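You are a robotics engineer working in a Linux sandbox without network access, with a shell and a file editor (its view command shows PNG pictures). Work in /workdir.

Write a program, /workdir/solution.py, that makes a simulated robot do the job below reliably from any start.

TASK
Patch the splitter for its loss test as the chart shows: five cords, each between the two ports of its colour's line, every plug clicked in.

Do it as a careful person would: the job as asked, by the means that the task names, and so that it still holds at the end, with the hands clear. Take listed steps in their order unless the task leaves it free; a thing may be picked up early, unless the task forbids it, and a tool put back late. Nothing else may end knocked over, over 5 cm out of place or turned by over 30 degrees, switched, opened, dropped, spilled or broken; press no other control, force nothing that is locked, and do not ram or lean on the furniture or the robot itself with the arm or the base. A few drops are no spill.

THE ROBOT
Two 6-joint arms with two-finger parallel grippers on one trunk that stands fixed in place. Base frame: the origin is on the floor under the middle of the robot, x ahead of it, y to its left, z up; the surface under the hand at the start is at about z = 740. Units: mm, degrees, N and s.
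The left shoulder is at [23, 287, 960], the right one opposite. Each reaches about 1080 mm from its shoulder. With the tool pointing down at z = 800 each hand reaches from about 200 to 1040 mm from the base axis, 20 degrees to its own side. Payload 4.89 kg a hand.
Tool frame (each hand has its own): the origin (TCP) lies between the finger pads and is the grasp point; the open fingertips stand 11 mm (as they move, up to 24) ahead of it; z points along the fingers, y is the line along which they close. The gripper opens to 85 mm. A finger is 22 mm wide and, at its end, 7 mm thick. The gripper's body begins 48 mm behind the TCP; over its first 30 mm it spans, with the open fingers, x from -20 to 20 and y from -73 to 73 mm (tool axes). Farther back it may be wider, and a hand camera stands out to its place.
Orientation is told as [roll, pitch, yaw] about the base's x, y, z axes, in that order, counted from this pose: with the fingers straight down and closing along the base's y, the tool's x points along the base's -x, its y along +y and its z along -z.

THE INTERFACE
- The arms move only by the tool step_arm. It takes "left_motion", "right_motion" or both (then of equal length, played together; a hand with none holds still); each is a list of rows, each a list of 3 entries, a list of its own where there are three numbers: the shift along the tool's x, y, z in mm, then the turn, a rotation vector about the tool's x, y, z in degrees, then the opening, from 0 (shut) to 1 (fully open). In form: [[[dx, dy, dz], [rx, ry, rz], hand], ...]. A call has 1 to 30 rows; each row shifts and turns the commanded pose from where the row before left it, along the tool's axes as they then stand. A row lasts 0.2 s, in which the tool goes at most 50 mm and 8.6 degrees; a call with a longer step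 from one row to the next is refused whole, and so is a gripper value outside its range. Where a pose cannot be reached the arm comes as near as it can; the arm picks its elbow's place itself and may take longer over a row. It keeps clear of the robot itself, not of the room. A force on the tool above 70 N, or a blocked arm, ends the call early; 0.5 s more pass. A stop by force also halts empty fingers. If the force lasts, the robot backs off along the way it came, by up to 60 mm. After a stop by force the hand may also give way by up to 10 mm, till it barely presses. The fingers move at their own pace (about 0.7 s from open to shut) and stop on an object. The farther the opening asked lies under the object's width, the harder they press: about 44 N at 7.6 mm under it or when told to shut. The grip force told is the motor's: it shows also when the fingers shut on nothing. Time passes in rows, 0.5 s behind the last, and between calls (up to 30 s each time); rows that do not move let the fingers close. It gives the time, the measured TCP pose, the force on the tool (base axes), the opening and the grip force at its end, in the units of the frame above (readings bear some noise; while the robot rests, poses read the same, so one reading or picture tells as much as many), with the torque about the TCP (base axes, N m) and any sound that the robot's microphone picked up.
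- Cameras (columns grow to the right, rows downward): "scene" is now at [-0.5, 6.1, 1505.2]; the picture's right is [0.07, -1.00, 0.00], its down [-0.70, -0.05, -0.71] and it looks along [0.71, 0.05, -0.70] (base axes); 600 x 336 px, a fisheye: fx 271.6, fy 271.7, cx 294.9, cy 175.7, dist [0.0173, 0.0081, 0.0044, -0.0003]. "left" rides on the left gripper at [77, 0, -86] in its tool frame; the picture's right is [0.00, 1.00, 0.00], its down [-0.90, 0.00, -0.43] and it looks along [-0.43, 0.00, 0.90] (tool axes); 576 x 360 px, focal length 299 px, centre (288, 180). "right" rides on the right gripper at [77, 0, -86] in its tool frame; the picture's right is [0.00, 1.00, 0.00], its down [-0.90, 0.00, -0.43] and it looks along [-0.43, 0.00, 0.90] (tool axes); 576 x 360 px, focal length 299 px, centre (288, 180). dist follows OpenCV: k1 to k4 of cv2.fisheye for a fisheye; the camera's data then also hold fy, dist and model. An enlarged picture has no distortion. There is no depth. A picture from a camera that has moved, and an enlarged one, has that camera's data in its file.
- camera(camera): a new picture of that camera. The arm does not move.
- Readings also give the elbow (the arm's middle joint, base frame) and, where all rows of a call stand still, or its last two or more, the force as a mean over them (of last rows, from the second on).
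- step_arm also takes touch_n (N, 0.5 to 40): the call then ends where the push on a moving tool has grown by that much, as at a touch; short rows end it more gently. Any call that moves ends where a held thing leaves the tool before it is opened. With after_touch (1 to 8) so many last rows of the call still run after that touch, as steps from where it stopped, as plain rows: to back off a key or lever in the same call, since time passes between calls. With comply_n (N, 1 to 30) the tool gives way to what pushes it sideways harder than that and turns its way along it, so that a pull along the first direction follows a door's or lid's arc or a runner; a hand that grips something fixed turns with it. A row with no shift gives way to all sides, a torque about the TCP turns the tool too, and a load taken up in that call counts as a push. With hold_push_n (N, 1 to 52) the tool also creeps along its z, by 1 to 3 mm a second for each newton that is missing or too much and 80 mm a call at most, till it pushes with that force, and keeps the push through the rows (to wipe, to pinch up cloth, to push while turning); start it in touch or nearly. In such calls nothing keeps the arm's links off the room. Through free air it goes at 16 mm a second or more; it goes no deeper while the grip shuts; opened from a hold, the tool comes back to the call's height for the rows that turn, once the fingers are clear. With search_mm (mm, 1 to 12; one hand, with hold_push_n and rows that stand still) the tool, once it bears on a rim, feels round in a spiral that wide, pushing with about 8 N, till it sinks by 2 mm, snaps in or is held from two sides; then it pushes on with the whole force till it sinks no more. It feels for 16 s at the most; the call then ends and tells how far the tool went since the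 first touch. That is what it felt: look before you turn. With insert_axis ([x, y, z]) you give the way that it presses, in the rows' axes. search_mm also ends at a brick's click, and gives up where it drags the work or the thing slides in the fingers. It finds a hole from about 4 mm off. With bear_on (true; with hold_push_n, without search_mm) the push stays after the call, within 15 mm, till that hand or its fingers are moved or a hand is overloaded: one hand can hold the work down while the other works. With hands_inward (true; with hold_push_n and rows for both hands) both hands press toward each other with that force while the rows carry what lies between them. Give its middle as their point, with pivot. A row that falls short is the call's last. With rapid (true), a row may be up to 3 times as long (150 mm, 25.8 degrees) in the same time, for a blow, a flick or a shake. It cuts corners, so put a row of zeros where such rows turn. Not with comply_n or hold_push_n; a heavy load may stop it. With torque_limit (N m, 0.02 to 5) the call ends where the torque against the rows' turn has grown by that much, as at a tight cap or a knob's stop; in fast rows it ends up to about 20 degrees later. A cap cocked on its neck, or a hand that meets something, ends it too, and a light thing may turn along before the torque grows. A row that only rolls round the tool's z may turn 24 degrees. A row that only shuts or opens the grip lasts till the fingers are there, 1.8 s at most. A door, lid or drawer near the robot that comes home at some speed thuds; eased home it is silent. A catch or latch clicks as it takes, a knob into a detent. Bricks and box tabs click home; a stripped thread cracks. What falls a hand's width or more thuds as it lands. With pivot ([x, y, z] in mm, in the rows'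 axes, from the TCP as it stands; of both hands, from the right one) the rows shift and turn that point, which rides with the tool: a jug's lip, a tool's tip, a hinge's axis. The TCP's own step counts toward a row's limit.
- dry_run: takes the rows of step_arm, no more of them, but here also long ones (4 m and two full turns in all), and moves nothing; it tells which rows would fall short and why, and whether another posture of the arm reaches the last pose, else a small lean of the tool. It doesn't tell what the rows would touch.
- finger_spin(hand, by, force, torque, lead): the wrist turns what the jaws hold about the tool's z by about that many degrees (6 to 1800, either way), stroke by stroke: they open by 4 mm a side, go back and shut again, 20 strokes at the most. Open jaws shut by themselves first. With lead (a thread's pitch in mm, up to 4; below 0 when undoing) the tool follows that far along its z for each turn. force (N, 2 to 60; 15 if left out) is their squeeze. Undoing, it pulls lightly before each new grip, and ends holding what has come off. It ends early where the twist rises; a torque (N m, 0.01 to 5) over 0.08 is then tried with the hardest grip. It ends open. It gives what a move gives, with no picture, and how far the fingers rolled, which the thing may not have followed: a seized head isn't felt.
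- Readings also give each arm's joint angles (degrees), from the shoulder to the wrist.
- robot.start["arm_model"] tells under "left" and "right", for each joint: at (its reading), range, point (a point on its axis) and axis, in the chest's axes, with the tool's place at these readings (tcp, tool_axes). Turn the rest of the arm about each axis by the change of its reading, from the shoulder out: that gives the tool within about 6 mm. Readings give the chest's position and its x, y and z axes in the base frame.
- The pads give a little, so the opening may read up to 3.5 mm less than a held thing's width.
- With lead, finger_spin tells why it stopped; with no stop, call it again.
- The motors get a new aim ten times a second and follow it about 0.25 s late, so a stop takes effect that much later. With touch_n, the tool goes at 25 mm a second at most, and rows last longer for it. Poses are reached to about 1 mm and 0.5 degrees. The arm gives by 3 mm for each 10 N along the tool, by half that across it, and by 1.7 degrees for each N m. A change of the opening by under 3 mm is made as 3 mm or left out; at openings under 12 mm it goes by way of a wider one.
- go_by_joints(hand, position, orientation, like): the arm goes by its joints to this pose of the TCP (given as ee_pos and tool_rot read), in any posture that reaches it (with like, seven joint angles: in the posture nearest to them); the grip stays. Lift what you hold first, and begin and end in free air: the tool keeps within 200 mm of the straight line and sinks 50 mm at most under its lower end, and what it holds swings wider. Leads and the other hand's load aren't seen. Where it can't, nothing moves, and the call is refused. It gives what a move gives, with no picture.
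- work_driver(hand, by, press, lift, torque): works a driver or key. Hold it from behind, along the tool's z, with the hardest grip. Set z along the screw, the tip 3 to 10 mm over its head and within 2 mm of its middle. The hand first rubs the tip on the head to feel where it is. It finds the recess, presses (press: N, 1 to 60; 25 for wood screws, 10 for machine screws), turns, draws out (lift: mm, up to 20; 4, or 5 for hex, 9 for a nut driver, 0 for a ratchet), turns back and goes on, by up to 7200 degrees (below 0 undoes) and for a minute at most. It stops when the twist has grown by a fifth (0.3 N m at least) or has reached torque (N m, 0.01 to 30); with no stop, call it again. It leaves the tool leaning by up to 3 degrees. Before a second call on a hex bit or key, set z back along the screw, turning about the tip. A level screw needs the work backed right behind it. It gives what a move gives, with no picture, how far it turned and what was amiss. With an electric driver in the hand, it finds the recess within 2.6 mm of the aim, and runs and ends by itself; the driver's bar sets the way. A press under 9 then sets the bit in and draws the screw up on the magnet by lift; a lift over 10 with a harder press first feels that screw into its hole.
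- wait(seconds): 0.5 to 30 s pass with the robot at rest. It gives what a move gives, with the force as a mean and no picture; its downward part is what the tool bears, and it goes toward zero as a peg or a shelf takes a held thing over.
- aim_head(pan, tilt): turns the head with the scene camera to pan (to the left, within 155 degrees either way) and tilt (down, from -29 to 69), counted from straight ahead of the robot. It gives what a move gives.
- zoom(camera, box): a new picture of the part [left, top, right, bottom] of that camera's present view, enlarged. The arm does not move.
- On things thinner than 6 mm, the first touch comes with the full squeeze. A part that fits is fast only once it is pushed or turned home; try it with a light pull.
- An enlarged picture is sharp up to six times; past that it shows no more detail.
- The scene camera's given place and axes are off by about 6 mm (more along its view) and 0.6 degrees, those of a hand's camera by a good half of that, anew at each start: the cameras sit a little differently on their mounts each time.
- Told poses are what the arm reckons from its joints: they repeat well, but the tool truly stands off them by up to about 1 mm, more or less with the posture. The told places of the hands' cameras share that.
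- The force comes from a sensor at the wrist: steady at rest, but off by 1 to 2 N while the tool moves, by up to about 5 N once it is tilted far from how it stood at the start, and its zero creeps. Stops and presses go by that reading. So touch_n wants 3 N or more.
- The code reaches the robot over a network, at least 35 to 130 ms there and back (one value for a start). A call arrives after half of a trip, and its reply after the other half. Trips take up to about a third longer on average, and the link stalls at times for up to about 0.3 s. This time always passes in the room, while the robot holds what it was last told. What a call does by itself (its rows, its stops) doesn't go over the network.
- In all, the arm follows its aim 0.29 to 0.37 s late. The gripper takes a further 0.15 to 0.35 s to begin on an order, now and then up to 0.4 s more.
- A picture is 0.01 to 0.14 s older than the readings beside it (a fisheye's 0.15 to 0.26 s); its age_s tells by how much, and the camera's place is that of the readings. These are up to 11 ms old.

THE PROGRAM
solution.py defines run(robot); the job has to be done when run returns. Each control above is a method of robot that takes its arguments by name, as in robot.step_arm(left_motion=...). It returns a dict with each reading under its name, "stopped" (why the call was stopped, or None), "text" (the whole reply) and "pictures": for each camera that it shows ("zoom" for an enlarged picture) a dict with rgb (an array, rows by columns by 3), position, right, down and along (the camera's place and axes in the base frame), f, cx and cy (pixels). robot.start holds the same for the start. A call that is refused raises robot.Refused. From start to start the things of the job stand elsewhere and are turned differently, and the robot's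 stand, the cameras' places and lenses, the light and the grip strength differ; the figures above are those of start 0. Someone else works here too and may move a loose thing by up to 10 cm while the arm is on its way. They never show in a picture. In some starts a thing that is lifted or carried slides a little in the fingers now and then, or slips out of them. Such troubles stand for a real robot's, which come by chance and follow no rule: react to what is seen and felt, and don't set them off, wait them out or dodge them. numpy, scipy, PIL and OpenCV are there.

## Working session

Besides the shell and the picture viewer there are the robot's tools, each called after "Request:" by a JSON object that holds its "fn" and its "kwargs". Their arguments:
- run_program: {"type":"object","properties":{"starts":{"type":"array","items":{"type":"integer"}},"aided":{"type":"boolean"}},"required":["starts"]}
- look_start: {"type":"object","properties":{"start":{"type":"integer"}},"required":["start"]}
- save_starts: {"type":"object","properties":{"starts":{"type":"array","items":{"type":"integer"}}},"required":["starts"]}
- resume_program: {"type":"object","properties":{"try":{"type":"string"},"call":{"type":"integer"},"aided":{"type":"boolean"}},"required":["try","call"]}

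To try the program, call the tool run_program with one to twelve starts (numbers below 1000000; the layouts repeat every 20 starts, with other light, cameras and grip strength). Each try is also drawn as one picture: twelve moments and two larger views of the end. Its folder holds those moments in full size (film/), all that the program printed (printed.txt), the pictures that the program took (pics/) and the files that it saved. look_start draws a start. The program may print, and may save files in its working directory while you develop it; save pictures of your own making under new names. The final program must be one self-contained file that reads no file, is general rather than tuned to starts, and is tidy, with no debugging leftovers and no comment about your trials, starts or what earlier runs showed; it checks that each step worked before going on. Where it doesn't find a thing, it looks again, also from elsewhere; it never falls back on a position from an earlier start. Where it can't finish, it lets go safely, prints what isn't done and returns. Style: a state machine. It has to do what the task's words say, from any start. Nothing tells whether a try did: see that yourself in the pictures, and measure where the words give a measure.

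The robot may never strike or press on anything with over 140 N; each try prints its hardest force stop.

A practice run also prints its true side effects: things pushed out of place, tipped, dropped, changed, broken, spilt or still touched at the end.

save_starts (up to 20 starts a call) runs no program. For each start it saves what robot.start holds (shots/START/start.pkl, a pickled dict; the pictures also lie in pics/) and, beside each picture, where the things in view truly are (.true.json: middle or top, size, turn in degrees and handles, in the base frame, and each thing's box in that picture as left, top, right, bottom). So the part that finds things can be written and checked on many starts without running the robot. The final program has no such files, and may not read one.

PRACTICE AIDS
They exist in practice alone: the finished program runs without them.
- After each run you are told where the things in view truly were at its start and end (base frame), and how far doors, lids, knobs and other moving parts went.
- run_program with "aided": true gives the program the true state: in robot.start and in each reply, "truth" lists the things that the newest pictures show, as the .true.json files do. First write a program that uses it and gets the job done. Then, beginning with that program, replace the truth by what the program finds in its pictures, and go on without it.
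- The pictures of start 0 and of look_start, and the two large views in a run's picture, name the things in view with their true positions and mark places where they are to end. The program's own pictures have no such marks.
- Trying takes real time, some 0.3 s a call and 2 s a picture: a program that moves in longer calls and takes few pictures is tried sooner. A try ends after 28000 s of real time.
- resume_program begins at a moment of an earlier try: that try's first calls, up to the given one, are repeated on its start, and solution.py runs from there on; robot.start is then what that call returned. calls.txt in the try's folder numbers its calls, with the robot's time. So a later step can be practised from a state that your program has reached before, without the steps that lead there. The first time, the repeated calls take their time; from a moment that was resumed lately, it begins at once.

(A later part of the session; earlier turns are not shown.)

```bash
cd /workdir && cat src/c_ports.py src/d_plugs.py
```

```text
SQUARE = np.array([[-1, -1], [1, -1], [1, 1], [-1, 1]], np.float32)


def trace_frame(red, corners):
    """Moves rough corners onto the middle line of a port's grey frame."""
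    along = np.linspace(-0.7, 0.7, 15)[:, None, None]
    across = np.linspace(0.7, 1.25, 45)[None, :, None]
    for _ in range(3):
        warp = cv2.getPerspectiveTransform(SQUARE, corners.astype(np.float32))
        lines = []
        for start, end in zip(SQUARE, np.roll(SQUARE, -1, 0)):
            grid = along * (end - start) / 2 + across * (end + start) / 2
            pixels = cv2.perspectiveTransform(grid.reshape(-1, 1, 2), warp).reshape(grid.shape)
            pixels = pixels.astype(np.float32)
            values = cv2.remap(red, pixels[..., 0], pixels[..., 1], cv2.INTER_CUBIC)
            floor = (values.max(1, keepdims=True) + np.median(values, 1, keepdims=True)) / 2
            weight = np.maximum(values - floor, 0.0) + 1e-6
            ridge = (pixels * weight[..., None]).sum(1) / weight.sum(1)[:, None]
            dx, dy, x, y = cv2.fitLine(ridge.astype(np.float32), cv2.DIST_HUBER, 0, 0.01, 0.01).ravel()
            lines.append(np.cross([x, y, 1.0], [x + dx, y + dy, 1.0]))
        meets = np.cross(np.roll(lines, 1, 0), lines)
        if np.abs(meets[:, 2]).min() < 0.2:
            return None
        corners = meets[:, :2] / meets[:, 2:]
    return corners


def frame_corners(centre, yaw):
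    left = heading(yaw + 90.0)
    return centre + SQUARE[:, :1] * FRAME_HALF[0] * left + SQUARE[:, 1:] * FRAME_HALF[1] * UP


def find_frames(view, white, yaw):
    """The port frames in a hand's picture, each as (corner pixels, rough place)."""
    blue = blueness(view.rgb, white)
    red = cv2.GaussianBlur(view.rgb[..., 0], (0, 0), 0.6)
    frames = []
    for level in (0.3, 0.2, 0.45, 0.6):
        contours, tree = cv2.findContours((blue > level).astype(np.uint8), cv2.RETR_CCOMP,
                                          cv2.CHAIN_APPROX_NONE)
        for index, contour in enumerate(contours):
            if tree[0][index][3] < 0 or cv2.contourArea(contour) < 200:
                continue
            points = contour.reshape(-1, 2).astype(float)
            middle = points.mean(0)
            if any(norm(middle - corners.mean(0)) < 8.0 for corners, _ in frames):
                continue
            place = view.on_plane(middle, UP * (BENCH_Z + PORT_HEIGHT))
            model = view.project(frame_corners(place, yaw))
            area = cv2.contourArea(contour) / max(cv2.contourArea(model.astype(np.float32)), 1.0)
            if not 0.7 < area < 1.8:
                continue
            model = middle + (model - model.mean(0)) * math.sqrt(area) * 0.95
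            corners = trace_frame(red, model)
            if corners is None:
                continue
            misfit = corners - corners.mean(0) - (model - middle)
            if np.abs(misfit).max() < 0.09 * norm(model[0] - model[2]):
                frames.append((corners, place))
    return frames


def name_frames(frames, ports, slack):
    """Pairs frames with the rough `ports`, which may all be off by up to `slack` mm."""
    best, best_score = [], -np.inf
    for _, place in frames:
        for port in ports:
            shift = (place - port)[:2]
            if abs(shift[1]) > slack or abs(shift[0]) > 2.0 * slack:
                continue
            pairs = []
            for corners, other in frames:
                gaps = np.linalg.norm(ports[:, :2] + shift - other[:2], axis=1)
                if gaps.min() < 8.0:
                    pairs.append((int(gaps.argmin()), corners))
            score = len(pairs) - abs(shift[1]) / 100.0
            if score > best_score:
                best, best_score = pairs, score
    return best


def ports_of(boxes):
    """The ports' mouths from each box's (x, y, z, yaw) at its first port."""
    return np.array([boxes[box, :3] + along * heading(boxes[box, 3] - 90.0)
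                     for box, along in zip(BOX_OF_PORT, PORT_ALONG)])


def adjust_bundle(sightings, rough_boxes, height_slack):
    """Solves for the camera's true seat and the boxes from (view, slack, [(port, corners)]).

    Also returns how far, in mm, the sightings disagree.
    """
    def errors(x):
        mount, boxes, nudges = x[:6], x[6:18].reshape(3, 4), x[18:].reshape(-1, 3)
        ports = ports_of(boxes)
        parts = []
        for (view, _, pairs), nudge in zip(sightings, nudges):
            view.correct(mount)
            for port, corners in pairs:
                model = frame_corners(ports[port] + nudge, boxes[BOX_OF_PORT[port], 3])
                parts.append(((view.project(model) - corners) * view.local(model)[:, 2:] / view.f).ravel())
        return np.concatenate(parts)

    def cost(x):
        misses = errors(x) / 0.1
        slacks = np.array([slack for _, slack, _ in sightings])[:, None]
        return np.concatenate([misses / (1.0 + (misses / 3.0) ** 2) ** 0.25,
                               x[:6] / [3.5, 3.5, 9.0, 0.35, 0.35, 0.35],
                               ((x[6:18].reshape(3, 4) - rough_boxes) / [30.0, 30.0, height_slack, 3.0]).ravel(),
                               (x[18:].reshape(-1, 3) / slacks).ravel()])

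    x = least_squares(cost, np.concatenate([np.zeros(6), rough_boxes.ravel(),
                                            np.zeros(3 * len(sightings))]), max_nfev=60).x
    worst = max(np.percentile(np.abs(errors(x)), 90), np.abs(x[18:]).max() / 3.0)
    return x[:6], x[6:18].reshape(3, 4), worst


class Plug:
    """Where a plug is: `place` is the middle of its body's back, `axes` its own axes."""

    def __init__(self, colour, place, axes, score=0.0):
        self.colour, self.place, self.axes, self.score = colour, np.array(place, float), axes, score

    def at(self, along, aside=0.0, above=0.0):
        """The point, or the points, with these coordinates in the plug's own axes."""
        return self.place + np.stack(np.broadcast_arrays(along, aside, above), -1) @ self.axes.T

    @property
    def yaw(self):
        return bearing(self.axes[:, 0])

    @property
    def dip(self):
        """Degrees by which the nose points down."""
        return -math.degrees(math.asin(self.axes[2, 0]))


def colour_masks(view, white, blur=0.7):
    """How surely each pixel has each cord's colour (0 to 1), and whether it is nearly black."""
    tint = np.log((cv2.GaussianBlur(view.rgb, (0, 0), blur) + 6.0) / (white + 6.0)).astype(np.float32)
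    red, green, blue = tint[..., 0], tint[..., 1], tint[..., 2]
    rust, gold = red - green, green - blue
    warm = ramp(rust - 0.12 * gold, 0.15, 0.1) * ramp(gold, 0.06, 0.1)
    bright = ramp(red + 0.5 * (red - blue), 0.2, 0.2)
    return {"blue": ramp(blue - red, 0.23, 0.16) * ramp(-gold, 0.04, 0.08),
            "green": ramp(-rust, 0.18, 0.14) * ramp(gold, 0.06, 0.08),
            "yellow": ramp(gold, 0.3, 0.2) * ramp(rust, -0.04, 0.08) * (1.0 - warm) * ramp(red, -1.0, 0.3),
            "orange": warm * bright,
            "brown": warm * (1.0 - bright),
            "black": ramp(-tint.max(2), 1.35, 0.3)}


def shades_of(colour):
    """The masks in which a colour shows: orange in the shade passes for brown, and the other way round."""
    return ("orange", "brown") if colour in ("orange", "brown") else (colour,)


def boot_radius(along):
    return np.interp(along, *np.array(BOOT_RADII[::-1]).T)


def find_plugs(view, masks, bench, allowed):
    """Plugs that lie on the bench where `allowed(points)` holds, best first."""
    level = UP * (bench + BODY_HALF[1])
    per_mm = view.f / norm(view.on_plane(np.array(view.rgb.shape[1::-1]) / 2.0, level) - view.position)
    depth = cv2.distanceTransform((masks["blue"] > 0.5).astype(np.uint8), cv2.DIST_L2, 3)
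    rows, columns = np.nonzero(depth > 2.3 * per_mm)
    seeds = view.on_plane(np.c_[columns, rows], level)
    seeds = seeds[np.unique((seeds[:, :2] / 1.5).round(), axis=0, return_index=True)[1]]
    seeds = seeds[allowed(seeds)][:3000]
    if not len(seeds):
        return []
    slant = (seeds - view.position) / (view.position[2] - level[2]) * [1.0, 1.0, 0.0]

    def share(mask, axes, along, aside, outward=None, height=0.0):
        points = seeds[:, None] + np.c_[along - BODY_LENGTH / 2, aside] @ axes[:, :2].T
        if outward is not None:
            normals = outward @ axes[:, :2].T
            points = points + np.abs(slant @ normals.T)[..., None] * normals * height
        return view.sample(mask, points).mean(1)

    body = np.mgrid[2:23:4, -3:4:3].reshape(2, -1)
    boot = np.mgrid[-20:-2:3, -1:2:1].reshape(2, -1)
    sides = np.mgrid[2:23:4, -1:2:2].reshape(2, -1)
    necks = np.mgrid[-20:-5:3, -1:2:2].reshape(2, -1)
    scores = []
    yaws = np.arange(0.0, 360.0, 5.0)
    for yaw in yaws:
        axes = euler(0.0, 0.0, yaw)
        inside = share(masks["blue"], axes, *body)
        beside = share(masks["blue"], axes, sides[0], sides[1] * 6.8,
                       np.c_[0 * sides[1], sides[1]], BODY_HALF[1])
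        ahead = share(masks["blue"], axes, np.full(3, BODY_LENGTH + 2.5), np.array([-3.0, 0.0, 3.0]),
                      np.tile([1.0, 0.0], (3, 1)), BODY_HALF[1])
        row = []
        for colour in COLOURS:
            filled = share(masks[colour], axes, boot[0], boot[1] * (boot_radius(boot[0]) - 1.5))
            spilt = share(np.maximum(masks[colour], masks["blue"]), axes, necks[0],
                          necks[1] * (boot_radius(necks[0]) + 2.0), np.c_[0 * necks[1], necks[1]], 1.5)
            row.append(inside * filled - 0.4 * beside - 0.25 * ahead - 0.4 * spilt)
        scores.append(row)
    scores = np.array(scores)
    best = scores.reshape(-1, len(seeds)).max(0)
    plugs = []
    for seed in np.argsort(-best):
        if best[seed] < 0.4:
            break
        yaw, colour = np.unravel_index(scores[:, :, seed].argmax(), scores.shape[:2])
        axes = euler(0.0, 0.0, yaws[yaw])
        plug = Plug(COLOURS[colour], seeds[seed] - axes[:, 0] * BODY_LENGTH / 2, axes, best[seed])
        if not any(overlaps(plug, other) for other in plugs):
            plugs.append(plug)
    return plugs


def overlaps(plug, other):
    """Whether the middle of one plug's body falls within the other plug."""
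    along, aside, _ = (plug.at(BODY_LENGTH / 2) - other.place) @ other.axes
    return -BOOT_LENGTH < along < BODY_LENGTH + 3.0 and abs(aside) < 6.5


def block(back, front, half):
    return np.array([[x, y * half[0], z * half[1]] for x in (back, front) for y in (-1, 1) for z in (-1, 1)])


def rings(radii):
    angles = np.arange(12) * math.pi / 6
    return np.vstack([np.c_[np.full(12, x), r * np.cos(angles), r * np.sin(angles)] for x, r in radii])


BLUE_PARTS = (block(0.0, BODY_LENGTH - NOSE_LENGTH, BODY_HALF),
              block(BODY_LENGTH - NOSE_LENGTH, BODY_LENGTH, NOSE_HALF))
BOOT_PARTS = (rings(BOOT_RADII), rings(((-BOOT_LENGTH, CORD_RADIUS), (-BOOT_LENGTH - 9.0, CORD_RADIUS))))
TAIL_ROOM = rings(((0.0, 5.5), (-BOOT_LENGTH, 4.5), (-BOOT_LENGTH - 26.0, 9.0)))    # holds its boot and cord


def outline_distance(view, parts, plug, pixels):
    """How far pixels lie outside the outline of convex parts of a plug, in mm."""
    distances = []
    for part in parts:
        shown = view.project(plug.place + part @ plug.axes.T)
        hull = shown[cv2.convexHull(shown.astype(np.float32), returnPoints=False).ravel()]
        edges = np.roll(hull, -1, 0) - hull
        normals = np.c_[edges[:, 1], -edges[:, 0]] / (np.linalg.norm(edges, axis=1)[:, None] + 1e-9)
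        distances.append((pixels @ normals.T - (hull * normals).sum(1)).max(1))
    return np.min(distances, 0) * view.local(plug.place)[2] / view.f


def fit_plug(shots, guess, slack):
    """Fits a plug's outline to (view, masks) pairs, starting from `guess`.

    `slack` tells how far the plug may be from the guess: mm along the base's axes, then
    degrees about its own. The result's score is the share of the outline that agrees.
    """
    def posed(x):
        return Plug(guess.colour, guess.place + x[:3], guess.axes @ turn(x[3:6]))

    def gather(view, masks, plug, band):
        shown = view.project(plug.place + np.vstack(BLUE_PARTS + BOOT_PARTS[:1]) @ plug.axes.T)
        per_mm = view.f / view.local(plug.place)[2]
        low = np.clip(shown.min(0) - band * per_mm, 0, view.rgb.shape[1::-1]).astype(int)
        high = np.clip(shown.max(0) + band * per_mm, 0, view.rgb.shape[1::-1]).astype(int)
        step = max(1, round(per_mm * band / 7.0))
        pixels = np.mgrid[low[0]:high[0]:step, low[1]:high[1]:step].reshape(2, -1).T
        near = np.minimum(np.abs(outline_distance(view, BLUE_PARTS, plug, pixels)),
                          np.abs(outline_distance(view, BOOT_PARTS[:1], plug, pixels))) < band
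        pixels = pixels[near]
        seen = {name: mask[pixels[:, 1], pixels[:, 0]] for name, mask in masks.items()}
        own = sum(seen[colour] for colour in shades_of(guess.colour))
        others = sum(seen[colour] for colour in COLOURS) - own - seen["blue"] * (guess.colour != "blue")
        hidden = np.maximum(others, seen["black"] * (1.0 - seen["blue"]))
        return view, pixels, seen["blue"], own, np.clip(1.0 - hidden, 0.0, 1.0)

    def misfit(x, samples, softness):
        plug = posed(x)
        parts = []
        for view, pixels, blue, own, weight in samples:
            body = ramp(x[6] - outline_distance(view, BLUE_PARTS, plug, pixels), 0.0, softness)
            boot = ramp(x[6] - outline_distance(view, BOOT_PARTS, plug, pixels), 0.0, softness)
            if guess.colour == "blue":
                parts.append((np.maximum(body, boot) - blue) * weight)
                continue
            if (view.position - plug.place) @ plug.axes[:, 0] < 0.0:
                body = body * (1.0 - boot)
            else:
                boot = boot * (1.0 - body)
            parts += [(body - blue) * weight, (boot - own) * weight]
        return np.concatenate(parts)

    x = np.zeros(7)
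    for band, softness in ((5.0, 4.0), (2.5, 1.6), (1.3, 0.6)):
        samples = [gather(view, masks, posed(x), band) for view, masks in shots]
        count = sum(len(sample[1]) for sample in samples)
        if count < 50:
            return posed(x)
        spread = np.append(slack, 0.2)
        x = least_squares(lambda x: np.concatenate([misfit(x, samples, softness) * math.sqrt(2000.0 / count),
                                                    x / spread]),
                          x, x_scale=[1, 1, 1, 5, 3, 2, 0.3], max_nfev=15).x
    plug = posed(x)
    wrong = (np.abs(misfit(x, samples, 0.6)) > 0.6).sum()
    plug.score = 1.0 - 2.0 * wrong / max(sum(sample[4].sum() for sample in samples), 1.0)
    return plug


def rear_edge(view, plug, first, last):
    """Where in a stretch along a plug the blue of its top face sets in most sharply, and how sharply."""
    along = np.arange(first - 4.0, last + 4.0, 0.04)
    strip = view.sample(view.rgb[..., 2], plug.at(along[:, None], np.linspace(-2.8, 2.8, 41), BODY_HALF[1]))
    rise = 15.0 * ndimage.gaussian_filter1d(np.sqrt(strip.mean(1)), 6.0, order=1)
    rise -= ndimage.median_filter(rise, 101)        # takes out the soft edges of shadows
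    best = np.argmax(rise * (along > first) * (along < last))
    return along[best], rise[best]


def find_top_face(view, guess, white):
    """Pixels on the rear and the nose edge of a held plug's top face, and on its nose's sides; or None."""
    tint = ((view.rgb / white) ** 2 @ [-1.0, 0.0, 1.0]).astype(np.float32)
    along, aside = np.arange(8.0, 38.0, 0.04), np.arange(-7.0, 7.0, 0.02)
    profile = view.sample(tint, guess.at(along[:, None], np.linspace(-2.8, 2.8, 41), BODY_HALF[1])).mean(1)
    fall = -15.0 * ndimage.gaussian_filter1d(profile, 6.0, order=1)
    ends = (fall == ndimage.maximum_filter1d(fall, 49)) & (fall > max(0.3 * fall.max(), 0.04))
    if not ends.any():
        return None
    nose = along[ends][0]
    section = view.sample(tint, guess.at(nose - np.linspace(1.0, 4.5, 36)[:, None], aside, BODY_HALF[1])).mean(0)
    slope = ndimage.gaussian_filter1d(section, 8.0, order=1)
    right, left = aside[np.argmax(slope * (aside < -2.0))], aside[np.argmin(slope * (aside > 2.0))]
    rear, sharpness = rear_edge(view, guess, nose - 29.0, nose - 15.0)
    if sharpness < 0.6:                 # shade hides it
        rear = nose - TOP_FACE[0]
    middle = (right + left) / 2.0
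    return view.project(guess.at([rear, nose, nose, nose], [middle, middle, right, left], BODY_HALF[1]))


def fit_held(view, guess, face, bias=None):
    """Shifts `guess` and tilts it about its nose till its top face shows at the pixels `face`.

    The face's place, length, width and middle are compared. Without `bias` the plug is still at the
    height at which it lay; with it, it may have slid about as far as its edges seem to have.
    Returns the plug and what is left over of the four measures: the bias for later pictures.
    """
    def posed(x):
        axes = guess.axes @ turn([0.0, x[3], 0.0])
        nose = guess.at(BODY_LENGTH) + euler(0.0, 0.0, guess.yaw) @ x[:3]
        return Plug(guess.colour, nose - BODY_LENGTH * axes[:, 0], axes)

    def measures(pixels):
        return np.array([pixels[1, 1], pixels[1, 1] - pixels[0, 1], pixels[2, 0] - pixels[3, 0],
                         pixels[2:, 0].mean()]) * view.local(guess.place)[2] / view.f

    def misfit(x):
        edges = posed(x).at(TOP_FACE[0] * np.array([0.0, 1.0, 1.0, 1.0]),
                            TOP_FACE[1] * np.array([0.0, 0.0, -1.0, 1.0]), BODY_HALF[1])
        return measures(face) - measures(view.project(edges))

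    if bias is None:
        bias, slack, noise = 0.0, (3.0, 2.0, 0.2, 1.5), (0.06, 0.35, 0.3, 0.05)
    else:
        slid = max(*(np.abs(misfit(np.zeros(4)) - bias)[:2] - (0.1, 0.6)), 0.0)
        slack, noise = np.array([0.2, 0.5, 0.2, 1.0]) + slid * np.array([1.5, 0.0, 1.5, 6.0]), (0.06, 0.3, 0.08, 0.05)
    x = least_squares(lambda x: np.concatenate([(misfit(x) - bias) / noise, x / slack]), np.zeros(4)).x
    return posed(x), misfit(x)


def standing_out(view, home):
    """By how many mm the back of a plug in a port stands out from `home`."""
    return -rear_edge(view, home, -14.0, 3.0)[0]


def shows_plug(view, masks, plug):
    """Whether a blue body and a boot of the plug's colour are seen where they should be."""
    across = np.array([-1.5, 0.0, 1.5])
    body = plug.at(np.arange(2.0, 12.0)[:, None], across, BODY_HALF[1])
    boot = plug.at(np.arange(-20.0, -2.0)[:, None], across, 1.5)
    return (view.sample(masks["blue"], body).mean() > 0.5
            and view.sample(sum(masks[colour] for colour in shades_of(plug.colour)), boot).mean() > 0.35)


def trace_cord(shots, plug):
    """Follows a plug's cord through two views; returns (point, yaw toward the plug) every 6 mm."""
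    own = [(view, sum(masks[colour] for colour in shades_of(plug.colour))) for view, masks in shots]
    bends, slopes = (grid.ravel() for grid in np.meshgrid(np.arange(-36.0, 37.0, 3.0), np.arange(-9, 10) / 10.0))
    point, yaw, course = plug.at(-BOOT_LENGTH), plug.yaw, []
    for _ in range(int(CORD_LENGTH / 12.0)):
        ways = np.array([slope * UP - heading(yaw + bend) for bend, slope in zip(bends, slopes)])
        points = point + ways[:, None] * np.arange(2.0, 15.0, 2.0)[:, None]
        shown = np.min([view.sample(mask, points) for view, mask in own], 0).mean(1)
        best = np.argmax(shown - 0.003 * np.abs(bends) - 0.1 * np.abs(slopes))
        if shown[best] < 0.3:
            break
        point, yaw = point + 6.0 * ways[best], yaw + bends[best]
        course.append((point, yaw))
    return course


def cords_across(shots, plug, along):
    """For places along a plug's line: whether other cords lie or hang over or close beside it."""
    places, aside, height = np.meshgrid(along, np.arange(-9.0, 9.1), np.arange(-2.0, 48.0, 3.0), indexing="ij")
    points = (plug.at(places, aside) + height[..., None] * UP).reshape(len(along), -1, 3)
    seen = []
    for view, masks in shots:
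        pixels = view.project(points).reshape(-1, 2)
        body = outline_distance(view, BLUE_PARTS, plug, pixels).reshape(points.shape[:2]) < 1.5
        boot = outline_distance(view, (TAIL_ROOM,), plug, pixels).reshape(points.shape[:2]) < 0.0
        hidden = view.sample(masks["black"], points, 1.0) * ~(body | boot)
        kin = {plug.colour} | ({"orange", "brown"} if plug.colour in ("orange", "brown", "yellow") else set())
        seen.append([np.maximum(view.sample(masks[colour], points), hidden)
                     * ~((body | boot) & (colour in kin or colour == "blue")) for colour in COLOURS])
    return (np.min(seen, 0).max(0) > 0.6).sum(1) >= 3


def plug_corners(plug):
    """Points along the upper edges of a plug."""
    along = np.arange(-BOOT_LENGTH, BODY_LENGTH + 1.0, 4.0)[:, None]
    radius = np.where(along < 0.0, boot_radius(along), BODY_HALF[0])
    return plug.at(along, radius * [-1.0, 0.0, 1.0], np.minimum(radius, BODY_HALF[1])).reshape(-1, 3)


def fouls(tips, yaw, points, margin):
    """Whether a gripper that comes down to `tips`, pointing down, meets any of the points."""
    along, aside, height = ((np.reshape(points, (-1, 3)) - tips) @ euler(0.0, 0.0, yaw)).T
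    heights, lengths, widths = GRIPPER_OUTLINE.T
    return bool(np.any((height > 0.0) & (np.abs(along) < np.interp(height, heights, lengths) + margin)
                       & (np.abs(aside) < np.interp(height, heights, widths) + margin)))
```

```bash
cd /workdir && cat src/e_hand.py; sed -n 1,300p src/f_job.py
```

```text
class Setback(Exception):
    """A step did not work out; the job backs off and looks again."""


BAD_FIT = (ValueError, ArithmeticError, cv2.error)      # what a fit to a senseless picture may raise


class Hand:
    """One arm with its gripper and camera. Poses are a TCP place and (yaw, pitch, roll)."""

    def __init__(self, robot, side):
        self.robot, self.side = robot, side
        self.sign = 1.0 if side == "left" else -1.0
        self.grip = 1.0
        self.mount = np.zeros(6)
        self.white = None
        self.sightings = []
        self.ports = {}                 # port -> (mouth, yaw), as this hand measured it
        self.bench = None               # the bench's height, as this hand felt it
        self.popped = False             # whether a plug was heard to come out
        self.correction = np.zeros(3)   # from the told TCP to the one that goes with the camera's told place
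        self.pictures = 0
        self.posture = list(robot.start[side + "_joint angles"])
        model = robot.start["arm_model"][side]
        base, shoulder, _, elbow, wrist, cuff, flange = np.array(model["point"])
        hinge = np.array(model["axis"][1])
        self.base = base + robot.start["chest position"]
        self.offset = abs((cuff - base) @ hinge)
        self.span = norm(np.cross(elbow - shoulder, hinge)) + norm(np.cross(wrist - elbow, hinge))
        self.cuff_length = abs((flange - cuff) @ np.array(model["axis"][5]))
        self.tool_length = abs((np.array(model["tcp"]) - cuff) @ np.array(model["axis"][6]))
        self.read(robot.start)
        seat = View(robot.start["pictures"][side])
        self.camera_axes = self.axes.T @ seat.axes
        self.size, self.f = np.array(seat.rgb.shape[1::-1]), seat.f
        self.take_pose(seat)

    def read(self, reply):
        self.reply = reply
        self.place = np.array(reply[self.side + "_ee_pos"], float) + self.correction
        roll, pitch, yaw = reply[self.side + "_tool_rot"]
        azimuth = self.azimuth(self.place)
        self.angles = np.array([azimuth + wrap(yaw - azimuth), pitch, roll])        # as the wrist is turned
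        self.axes = tool_axes(*self.angles)
        self.force = np.array(reply[self.side + "_force"], float)
        self.opening = float(reply[self.side + "_opening"])

    def take_pose(self, view):
        """Takes the hand's pose from a picture's, so that what the picture shows fits it exactly."""
        self.axes = view.told_axes @ self.camera_axes.T
        place = view.told_position - self.axes @ CAMERA_PLACE
        self.pictures += 1
        self.correction += (place - self.place) / self.pictures
        self.place = place

    @property
    def holding(self):
        return self.grip == 0.0 and self.opening > 1.0

    @property
    def tips(self):
        """The height of the fingertips' lowest corner."""
        return self.place[2] + TIP_AHEAD * self.axes[2, 2] - FINGER_HALF * abs(self.axes[2, 0])

    def spare_reach(self, place, angles=(0.0, 0.0, 0.0)):
        """By how many mm the arm could stretch farther than this pose needs."""
        fingers = tool_axes(*angles)[:, 2]
        wrist = place - self.tool_length * fingers - self.base
        out = heading(self.azimuth(wrist + self.base))
        cuff = np.cross(fingers, np.cross(out, UP))
        cuff *= np.sign(cuff @ out) * self.cuff_length / norm(cuff)
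        return self.span - math.hypot((wrist - cuff) @ out, (wrist - cuff)[2])

    def within_reach(self, place):
        """`place`, drawn in toward the arm's base if need be."""
        inward = (self.base - place) * FLAT
        for _ in range(4):
            place = place + inward / norm(inward) * max(10.0 - self.spare_reach(place), 0.0)
        return place

    def azimuth(self, place):
        way = (place - self.base)[:2]
        return bearing(way) + self.sign * math.degrees(math.asin(min(1.0, self.offset / norm(way))))

    def nearest_yaw(self, place, yaw):
        """The yaw closest to `yaw` that the wrist can take at this place."""
        azimuth = self.azimuth(place)
        return azimuth + float(np.clip(wrap(yaw - azimuth), -171.0, 171.0))

    def send(self, rows, **options):
        """Plays rows; returns why they were stopped, if they were."""
        for first in range(0, len(rows), 30):
            self.read(self.robot.step_arm(**{self.side + "_motion": rows[first:first + 30]}, **options))
            self.popped = self.popped or "heard: pop" in self.reply["text"]
            if self.reply["stopped"]:
                break
        return self.reply["stopped"]

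    def rows_through(self, poses, stride, swing=7.0):
        place, angles, rows = self.place, self.angles, []
        for goal, goal_angles in poses:
            goal_angles = angles if goal_angles is None else np.array(goal_angles, float)
            count = max(1, math.ceil(norm(goal - place) / stride), math.ceil(norm(goal_angles - angles) / swing))
            for step in range(count):
                axes = tool_axes(*(angles + (goal_angles - angles) * step / count))
                after = tool_axes(*(angles + (goal_angles - angles) * (step + 1) / count))
                rows.append([((goal - place) / count @ axes).tolist(),
                             Rotation.from_matrix(axes.T @ after).as_rotvec(degrees=True).tolist(), self.grip])
            place, angles = goal, goal_angles
        return rows

    def follow(self, poses, stride=45.0, **options):
        """Goes through (place, angles) poses; nothing is meant to be in the way."""
        stopped = self.send(self.rows_through(poses, stride), **options)
        if stopped or norm(self.place - poses[-1][0]) > 8.0:
            raise Setback(f"the {self.side} hand did not get to {poses[-1][0].round()}: {stopped}")

    def go(self, place, angles=None, stride=45.0, **options):
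        self.follow([(place, angles)], stride, **options)

    def go_by_joints(self, place):
        """Goes to `place`, pointing down, in a posture like the one at the start."""
        self.read(self.robot.go_by_joints(hand=self.side, position=place.tolist(), orientation=[0.0, 0.0, 0.0],
                                          like=self.posture))

    def settle(self, place, angles):
        """Goes to a pose nearby and takes out what is left of the error."""
        for _ in range(3):
            if norm(self.place - place) < 0.5 and np.abs(self.angles - angles).max() < 0.8:
                break
            self.go(place, angles, 8.0)

    def shift(self, way, stride, **options):
        """Shifts the commanded pose, also while in touch with something."""
        return self.send(self.rows_through([(self.place + way, None)], stride), **options)

    def feel_down(self, bench):
        """Lowers the fingertips till they touch something, and returns its height."""
        self.shift((bench - 4.0 - self.tips) * UP, 2.0, touch_n=TOUCH)
        return self.tips

    def rise(self, place):
        """Goes up to `place`; where a cord holds the fingers back, it slips out from under it."""
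        for dodge, limit in ((-30.0, TUG), (60.0, TUG), (-30.0, TUG), (0.0, 2.0 * TUG)):
            if not self.shift(place - self.place, 15.0, touch_n=limit):
                return
            self.shift(-15.0 * UP, 6.0, touch_n=TUG)
            self.shift(dodge * heading(self.angles[0]), 10.0, touch_n=TUG)
        raise Setback(f"the {self.side} hand is held down")

    def set_opening(self, width):
        self.grip = min(width / FULL_OPENING, 1.0)
        self.shift(np.zeros(3), 1.0)

    def look(self, target, times):
        """A picture, enlarged round the point `target`."""
        axes = self.axes @ self.camera_axes
        local = (target - self.place - self.axes @ CAMERA_PLACE) @ axes - self.mount[:3]
        half = self.size / 2.0 / times
        middle = np.clip(local[:2] / local[2] * self.f + self.size / 2.0, half, self.size - half)
        box = [int(round(edge)) for edge in np.concatenate([middle - half, middle + half])]
        view = View(self.robot.zoom(camera=self.side, box=box)["pictures"]["zoom"], self.mount)
        self.take_pose(view)
        return view

    def facing(self, target, distance, angles):
        """The TCP place from which the camera looks straight at `target`."""
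        axes = tool_axes(*angles)
        return target - axes @ (CAMERA_PLACE + distance * self.camera_axes[:, 2])

    def in_tool(self, plug):
        return Plug(plug.colour, (plug.place - self.place) @ self.axes, self.axes.T @ plug.axes, plug.score)

    def in_room(self, held):
        return Plug(held.colour, self.place + self.axes @ held.place, self.axes @ held.axes, held.score)


class Job:
    """The state machine. Each state is a method that returns the next state, or None at the end."""

    def __init__(self, robot):
        self.robot = robot
        self.hands = [Hand(robot, "left"), Hand(robot, "right")]
        self.head = View(robot.start["pictures"]["scene"])
        self.head_mount = np.zeros(6)
        self.bench = BENCH_Z
        self.depth = None               # from the ports to the bench's front edge
        self.ports = None
        self.yaw = 0.0                  # the way into the ports
        self.chart = None               # colour -> its two ports
        self.done = set()               # ports with a plug that is home
        self.clicked = set()            # those in which it was heard to click
        self.pressed_again = set()
        self.in_doubt = False           # whether a plug may have been left half in a port
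        self.shots = []                 # the head's last (view, masks) of the bench
        self.loose = []
        self.tried = []                 # where plugs were gone for since the last one went in
        self.obstacles = []             # points on the plugs round the chosen one
        self.phantoms = []              # what the head took for plugs, wrongly
        self.idle_rounds = self.rounds = 0
        self.parked = set()             # colours of the cords that were laid aside
        self.hand = self.plug = self.port = None
        self.errand = None              # the state that follows a good grasp
        self.entry = self.grip_at = 0.0     # where along the plug the fingers come down, and shut
        self.held = self.held_bias = None   # the plug's pose in the tool's frame

    def run(self):
        state = self.survey
        while state is not None:
            try:
                state = state()
            except (Setback, self.robot.Refused, *BAD_FIT) as trouble:
                print("Setback:", trouble)
                state = None if state == self.finish else self.recover
        self.report()

    def report(self):
        if self.chart is None:
            print("Not done: the ports or the chart were not found, so no cord is patched.")
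        elif len(self.done) < len(PORT_NAMES):
            print("Not done:", ", ".join(f"{self.colour_of(port)} plug into {name}"
                                         for port, name in enumerate(PORT_NAMES) if port not in self.done))
        else:
            print("Done: all five cords are patched.")

    # ---- the bench

    def ahead(self, points):
        """How far points lie in front of the row of ports."""
        return (self.ports.mean(0) - points) @ heading(self.yaw)

    def aside(self, points):
        """How far points lie to the left of the middle of the row of ports."""
        return (points - self.ports.mean(0)) @ heading(self.yaw + 90.0)

    def spot(self, ahead, aside, height=0.0):
        middle = self.above(self.ports.mean(0), height)
        return (middle - np.multiply.outer(ahead, heading(self.yaw))
                + np.multiply.outer(aside, heading(self.yaw + 90.0)))

    def above(self, point, height):
        return point * FLAT + (self.bench + height) * UP

    def before_boxes(self, points):
        """Whether points lie before or behind the boxes, rather than beside the row."""
        left, right = self.aside(self.ports[[0, -1]])
        return (self.aside(points) < left + 130.0) & (self.aside(points) > right - 100.0)

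    def colour_of(self, port):
        return next(colour for colour, pair in self.chart.items() if port in pair)

    def partner(self, port):
        return sum(self.chart[self.colour_of(port)]) - port

    def seated(self, port, hand=None):
        """The pose of a plug that is home in a port."""
        mouth, yaw = hand.ports[port] if hand else (self.ports[port], self.yaw)
        return Plug(self.colour_of(port), mouth - (BODY_LENGTH - HOME_DEPTH) * heading(yaw), euler(0.0, 0.0, yaw))

    def fixtures(self):
        """Points on the boxes, the ports and the plugs in them, which the gripper must keep off."""
        aside = np.arange(self.aside(self.ports[-1]) - 36.0, self.aside(self.ports[0]) + 56.0, 4.0)
        flanks = [self.spot(-np.arange(PORT_JUT, 110.0, 4.0), end, 90.0) for end in aside[[0, -1]]]
        mouths = [self.ports + side * heading(self.yaw + 90.0) + 7.0 * UP for side in (-7.0, 0.0, 7.0)]
        return np.vstack([self.spot(-PORT_JUT, aside, 90.0), *flanks, *mouths,
                          *(plug_corners(self.seated(port)) for port in self.done)])

    def serves(self, hand, port):
        return port in hand.ports and hand.spare_reach(self.above(self.seated(port).place, CARRY_HEIGHT)) > 8.0

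    def reaches(self, hand, point):
        return hand.spare_reach(self.above(point, CARRY_HEIGHT)) > 12.0

    def covered(self, points, colours):
        """How surely the head last saw one of these colours at points; unseen points count a little."""
        return np.nan_to_num(np.fmax.reduce([view.sample(sum(masks[colour] for colour in colours), points, np.nan)
                                             for view, masks in self.shots]), nan=0.2)

    def free_spot(self, hands, near, tether=None):
        """A bare place for a plug or the fingers, close to `near`, that all these hands reach."""
        spots = self.spot(*np.mgrid[76:self.depth - 60:12, -420:361:12]).reshape(-1, 3)
        spots = spots[[all(self.reaches(hand, spot + 15.0 * heading(self.yaw)) for hand in hands) for spot in spots]]
        if not len(spots):
            raise Setback("there is no spot within reach")
        room = np.mgrid[-24:37:4, -24:25:3, 2:43:20].reshape(3, -1).T @ euler(0.0, 0.0, self.yaw).T
        cost = 6000.0 * self.covered(spots[:, None] + room, COLOURS).mean(1)
        cost += np.linalg.norm((spots - near) * FLAT, axis=1)
        if tether is not None:
            cost += 8.0 * np.maximum(np.linalg.norm((spots - tether) * FLAT, axis=1) - 0.92 * CORD_LENGTH, 0.0)
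        return spots[cost.argmin()]

    def free_lane(self, lanes, colour):
        """Of lanes for a cord, best first, the one at whose start other cords are least in the way."""
        lanes = [lane for lane in lanes if self.reaches(self.hand, lane[0]) and self.reaches(self.hand, lane[-1])]
        if not lanes:
            raise Setback(f"there is no place for the {colour} cord within reach")
        room = np.mgrid[-20:110:3, -40:41:3, 2:3].reshape(3, -1).T
        rooms = np.array([lane[0] + room @ euler(0.0, 0.0, bearing(lane[1] - lane[0])).T for lane in lanes])
        clutter = self.covered(rooms, [other for other in COLOURS if other != colour]).mean(1)
        return lanes[np.argmin(clutter + np.linspace(0.0, 0.025, len(lanes)))]

    # ---- pictures

    def bench_colour(self, view, fallback=None):
        colours = view.sample(view.rgb, self.spot(*np.mgrid[5:280:4, -400:400:4]), -1e4).reshape(-1, 3)
        colours = colours[colours.min(1) >= 0.0]
        if len(colours) < 40:
            return pale_colour(view.rgb) if fallback is None else fallback
        light = colours.sum(1)
        return np.median(colours[light >= np.percentile(light, 55)], 0)

    def aim_head(self, pan, tilt):
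        self.robot.aim_head(pan=pan, tilt=tilt)
        self.head = View(self.robot.camera(camera="scene")["pictures"]["scene"])

    def head_look(self, target, times):
        """An enlarged head picture round a point."""
        local = self.head.local(target)
        off_axis = math.atan2(norm(local[:2]), local[2])
        middle = self.head.centre + self.head.f * off_axis * local[:2] / (norm(local[:2]) + 1e-9)
        size = np.array(self.head.rgb.shape[1::-1])
        half = min(size[0] / 2.0 / times, size[1] / 2.0)
        middle = np.clip(middle, half, size - half)
        box = [int(round(edge)) for edge in np.concatenate([middle - half, middle + half])]
        view = View(self.robot.zoom(camera="scene", box=box)["pictures"]["zoom"])
        view.correct((self.head_mount.reshape(2, 3) @ self.head.axes.T @ view.told_axes).ravel())
        return view

    def scan_bench(self):
        """Parks the hands and takes the head's pictures of the bench."""
        for hand in self.hands:
            self.park(hand)
        self.shots = []
        for ahead, aside in ((130.0, 230.0), (130.0, -60.0), (100.0, -300.0)):
            view = self.head_look(self.spot(ahead, aside), 4.2)
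            white = self.bench_colour(view)
            if self.depth is None:
                light = view.sample(view.rgb[..., 1], self.spot(*np.mgrid[200:420, 0:150:3]), 0.0)
                self.depth = 200.0 + np.argmax(np.median(light, 1) < 0.65 * white[1])
            self.shots.append((view, colour_masks(view, white, 0.5)))

    def hand_shot(self, hand, target, times):
        view = hand.look(target, times)
        return view, colour_masks(view, self.bench_colour(view, hand.white))

    def find_loose(self, view, masks):
        def allowed(points):
            raised = view.on_plane(view.project(points), self.ports.mean(0))
            clear = ((self.ahead(points) > np.where(self.before_boxes(points), 0.0, -90.0))
                     & (self.ahead(points) < self.depth - 3.0) & (np.abs(self.aside(points)) < BENCH_HALF))
            for port, mouth in enumerate(self.ports):
                out = (mouth - raised) @ heading(self.yaw)
                beside = np.abs((mouth - raised) @ heading(self.yaw + 90.0))
                clear &= (out > 12.0) | (beside > 16.0)
                if port in self.done:
                    clear &= (out > 40.0) | (beside > 7.0)
            return clear

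        return find_plugs(view, masks, self.bench, allowed)

    def wanted(self, colour):
        return sum(port not in self.done for port in self.chart[colour])

    def keep_best(self, plugs):
        """Keeps, of what was taken for plugs, as many of each colour as there must be."""
        self.loose = []
        for plug in sorted(plugs, key=lambda plug: -plug.score):
            if (sum(other.colour == plug.colour for other in self.loose) < self.wanted(plug.colour)
                    and not any(overlaps(plug, other) for other in self.loose)):
                self.loose.append(plug)

    def park(self, hand):
        """Takes a hand up and to its own side, out of the head's view of the bench."""
        rest = np.array([520.0, 480.0 * hand.sign, self.bench + 260.0])
        if norm(hand.place - rest) > 10.0:
            if hand.place[2] < self.bench + BOX_HEIGHT:
                hand.rise(hand.within_reach(self.above(hand.place, BOX_HEIGHT + 30.0)))
                hand.rise(hand.within_reach(self.above(hand.place, 240.0)))
            try:
                hand.go(rest, (0.0, 0.0, 0.0))
            except Setback:
                hand.go_by_joints(rest)

    # ---- states: getting to know the bench

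    def survey(self):
        """Finds the row of ports and reads the chart, with the head."""
        for hand in self.hands:
            self.park(hand)
        self.ports, self.head_mount = None, np.zeros(6)
        for pan, tilt, times in ((0, 42, 2.5), (0, 46, 3.0), (10, 44, 2.5), (-10, 44, 2.5), (0, 38, 2.0)):
            self.aim_head(pan, tilt)
            if self.ports is None:
                middle = self.head.on_plane(self.head.centre, UP * self.bench)
                self.ports = find_port_row(self.head_look(middle, times))
            if self.ports is None:
                continue
            self.yaw = bearing(self.ports[1] - self.ports[-1]) - 90.0
            for aside, zoom in ((0.0, 4.0), (130.0, 4.5), (-130.0, 4.5), (0.0, 2.8)):
                self.chart = self.chart or read_chart(self.head_look(self.spot(-250.0, aside, 170.0), zoom))
            if self.chart:
                print("Chart:", ", ".join(f"{colour} {PORT_NAMES[first]} to {PORT_NAMES[second]}"
                                          for colour, (first, second) in self.chart.items()))
                return self.measure_ports
        raise Setback("the ports or the chart are not to be seen")

    def measure_ports(self):
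        """Each hand measures the ports on its side; they then tell how the head's camera sits."""
        rough = self.ports
        for hand, boxes in zip(self.hands, ((0, 1), (2, 1))):
            if not hand.ports:
                self.sight_ports(hand, boxes)
                self.park(hand)
                self.solve_ports(hand, rough, 10.0)
        self.merge_ports()
        head = View({"rgb": self.head.rgb, "f": 1000.0, "cx": 0.0, "cy": 0.0, "position": self.head.position,
                     **dict(zip(("right", "down", "along"), self.head.axes.T))})
        seen = head.project(rough + 10.0 * UP)

        def cost(mount):
            head.correct(mount)
            shown = head.project(self.ports + 7.5 * UP + 4.0 * heading(self.yaw))
            return np.concatenate([(shown - seen).ravel(), mount / [6.0, 6.0, 12.0, 0.6, 0.6, 0.6]])

        self.head_mount = least_squares(cost, np.zeros(6)).x
        return self.feel_bench

    def sight_ports(self, hand, boxes):
        """Takes pictures of two boxes' ports: from afar, from both sides, and as a plug meets them."""
        ports, slack = self.ports.copy(), 30.0
        hand.sightings, hand.grip = [], 1.0

        def sight(target, place, angles, times, posture_slack, needed=1):
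            if hand.spare_reach(place, angles) < 8.0:
                return False
            hand.go(place, angles)
            view = hand.look(target, times)
            hand.white = self.bench_colour(view) if hand.white is None else hand.white
            pairs = name_frames(find_frames(view, hand.white, self.yaw), ports, slack)
            pairs = [(port, corners) for port, corners in pairs if BOX_OF_PORT[port] in boxes]
            if len(pairs) >= needed:
                hand.sightings.append((view, posture_slack, pairs))
            return len(pairs) >= needed

        for box in boxes:
            members = [port for port, its_box in enumerate(BOX_OF_PORT) if its_box == box]
            middle = (ports[members[0]] + ports[members[-1]]) / 2.0
            for distance, pitch, times in ((225.0, -28.0, 1.8), (200.0, -40.0, 1.4), (240.0, -15.0, 1.8)):
                angles = (self.yaw, pitch, 0.0)
                if sight(middle, hand.facing(middle, distance, angles), angles, times, 0.5,
                         len(members) if box == boxes[0] else 3):
                    break
            else:
                raise Setback(f"the {hand.side} hand does not see the ports of a box")
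            ports += (ports_of(self.bundle(hand, ports, 10.0)[1]) - ports)[members].mean(0)
            slack = 14.0
        for swing in (30.0, -30.0):
            middle, angles = ports[3 - int(hand.sign)], (self.yaw + swing, -25.0, 0.0)
            sight(middle, hand.facing(middle, 205.0, angles), angles, 2.2, 0.5)
        ports = ports_of(self.bundle(hand, ports, 10.0)[1])
        level, low = (self.yaw, 0.0, 0.0), False
        groups = [group for group in PORT_GROUPS if BOX_OF_PORT[group[0]] in boxes]
        for group in groups[::-int(hand.sign)]:
            middle = ports[list(group)].mean(0)
            place = middle - 52.0 * heading(self.yaw) + 27.0 * UP
            if not low and hand.spare_reach(place, level) >= 8.0:
                hand.go(place + 50.0 * UP - 10.0 * heading(self.yaw), level)
                low = True
            sight(middle, place, level, 2.7, 0.12)

    def bundle(self, hand, rough, height_slack):
        firsts = [BOX_OF_PORT.index(box) for box in range(3)]
        return adjust_bundle(hand.sightings, np.c_[rough[firsts], np.full(3, self.yaw)], height_slack)

    def solve_ports(self, hand, rough, height_slack):
```

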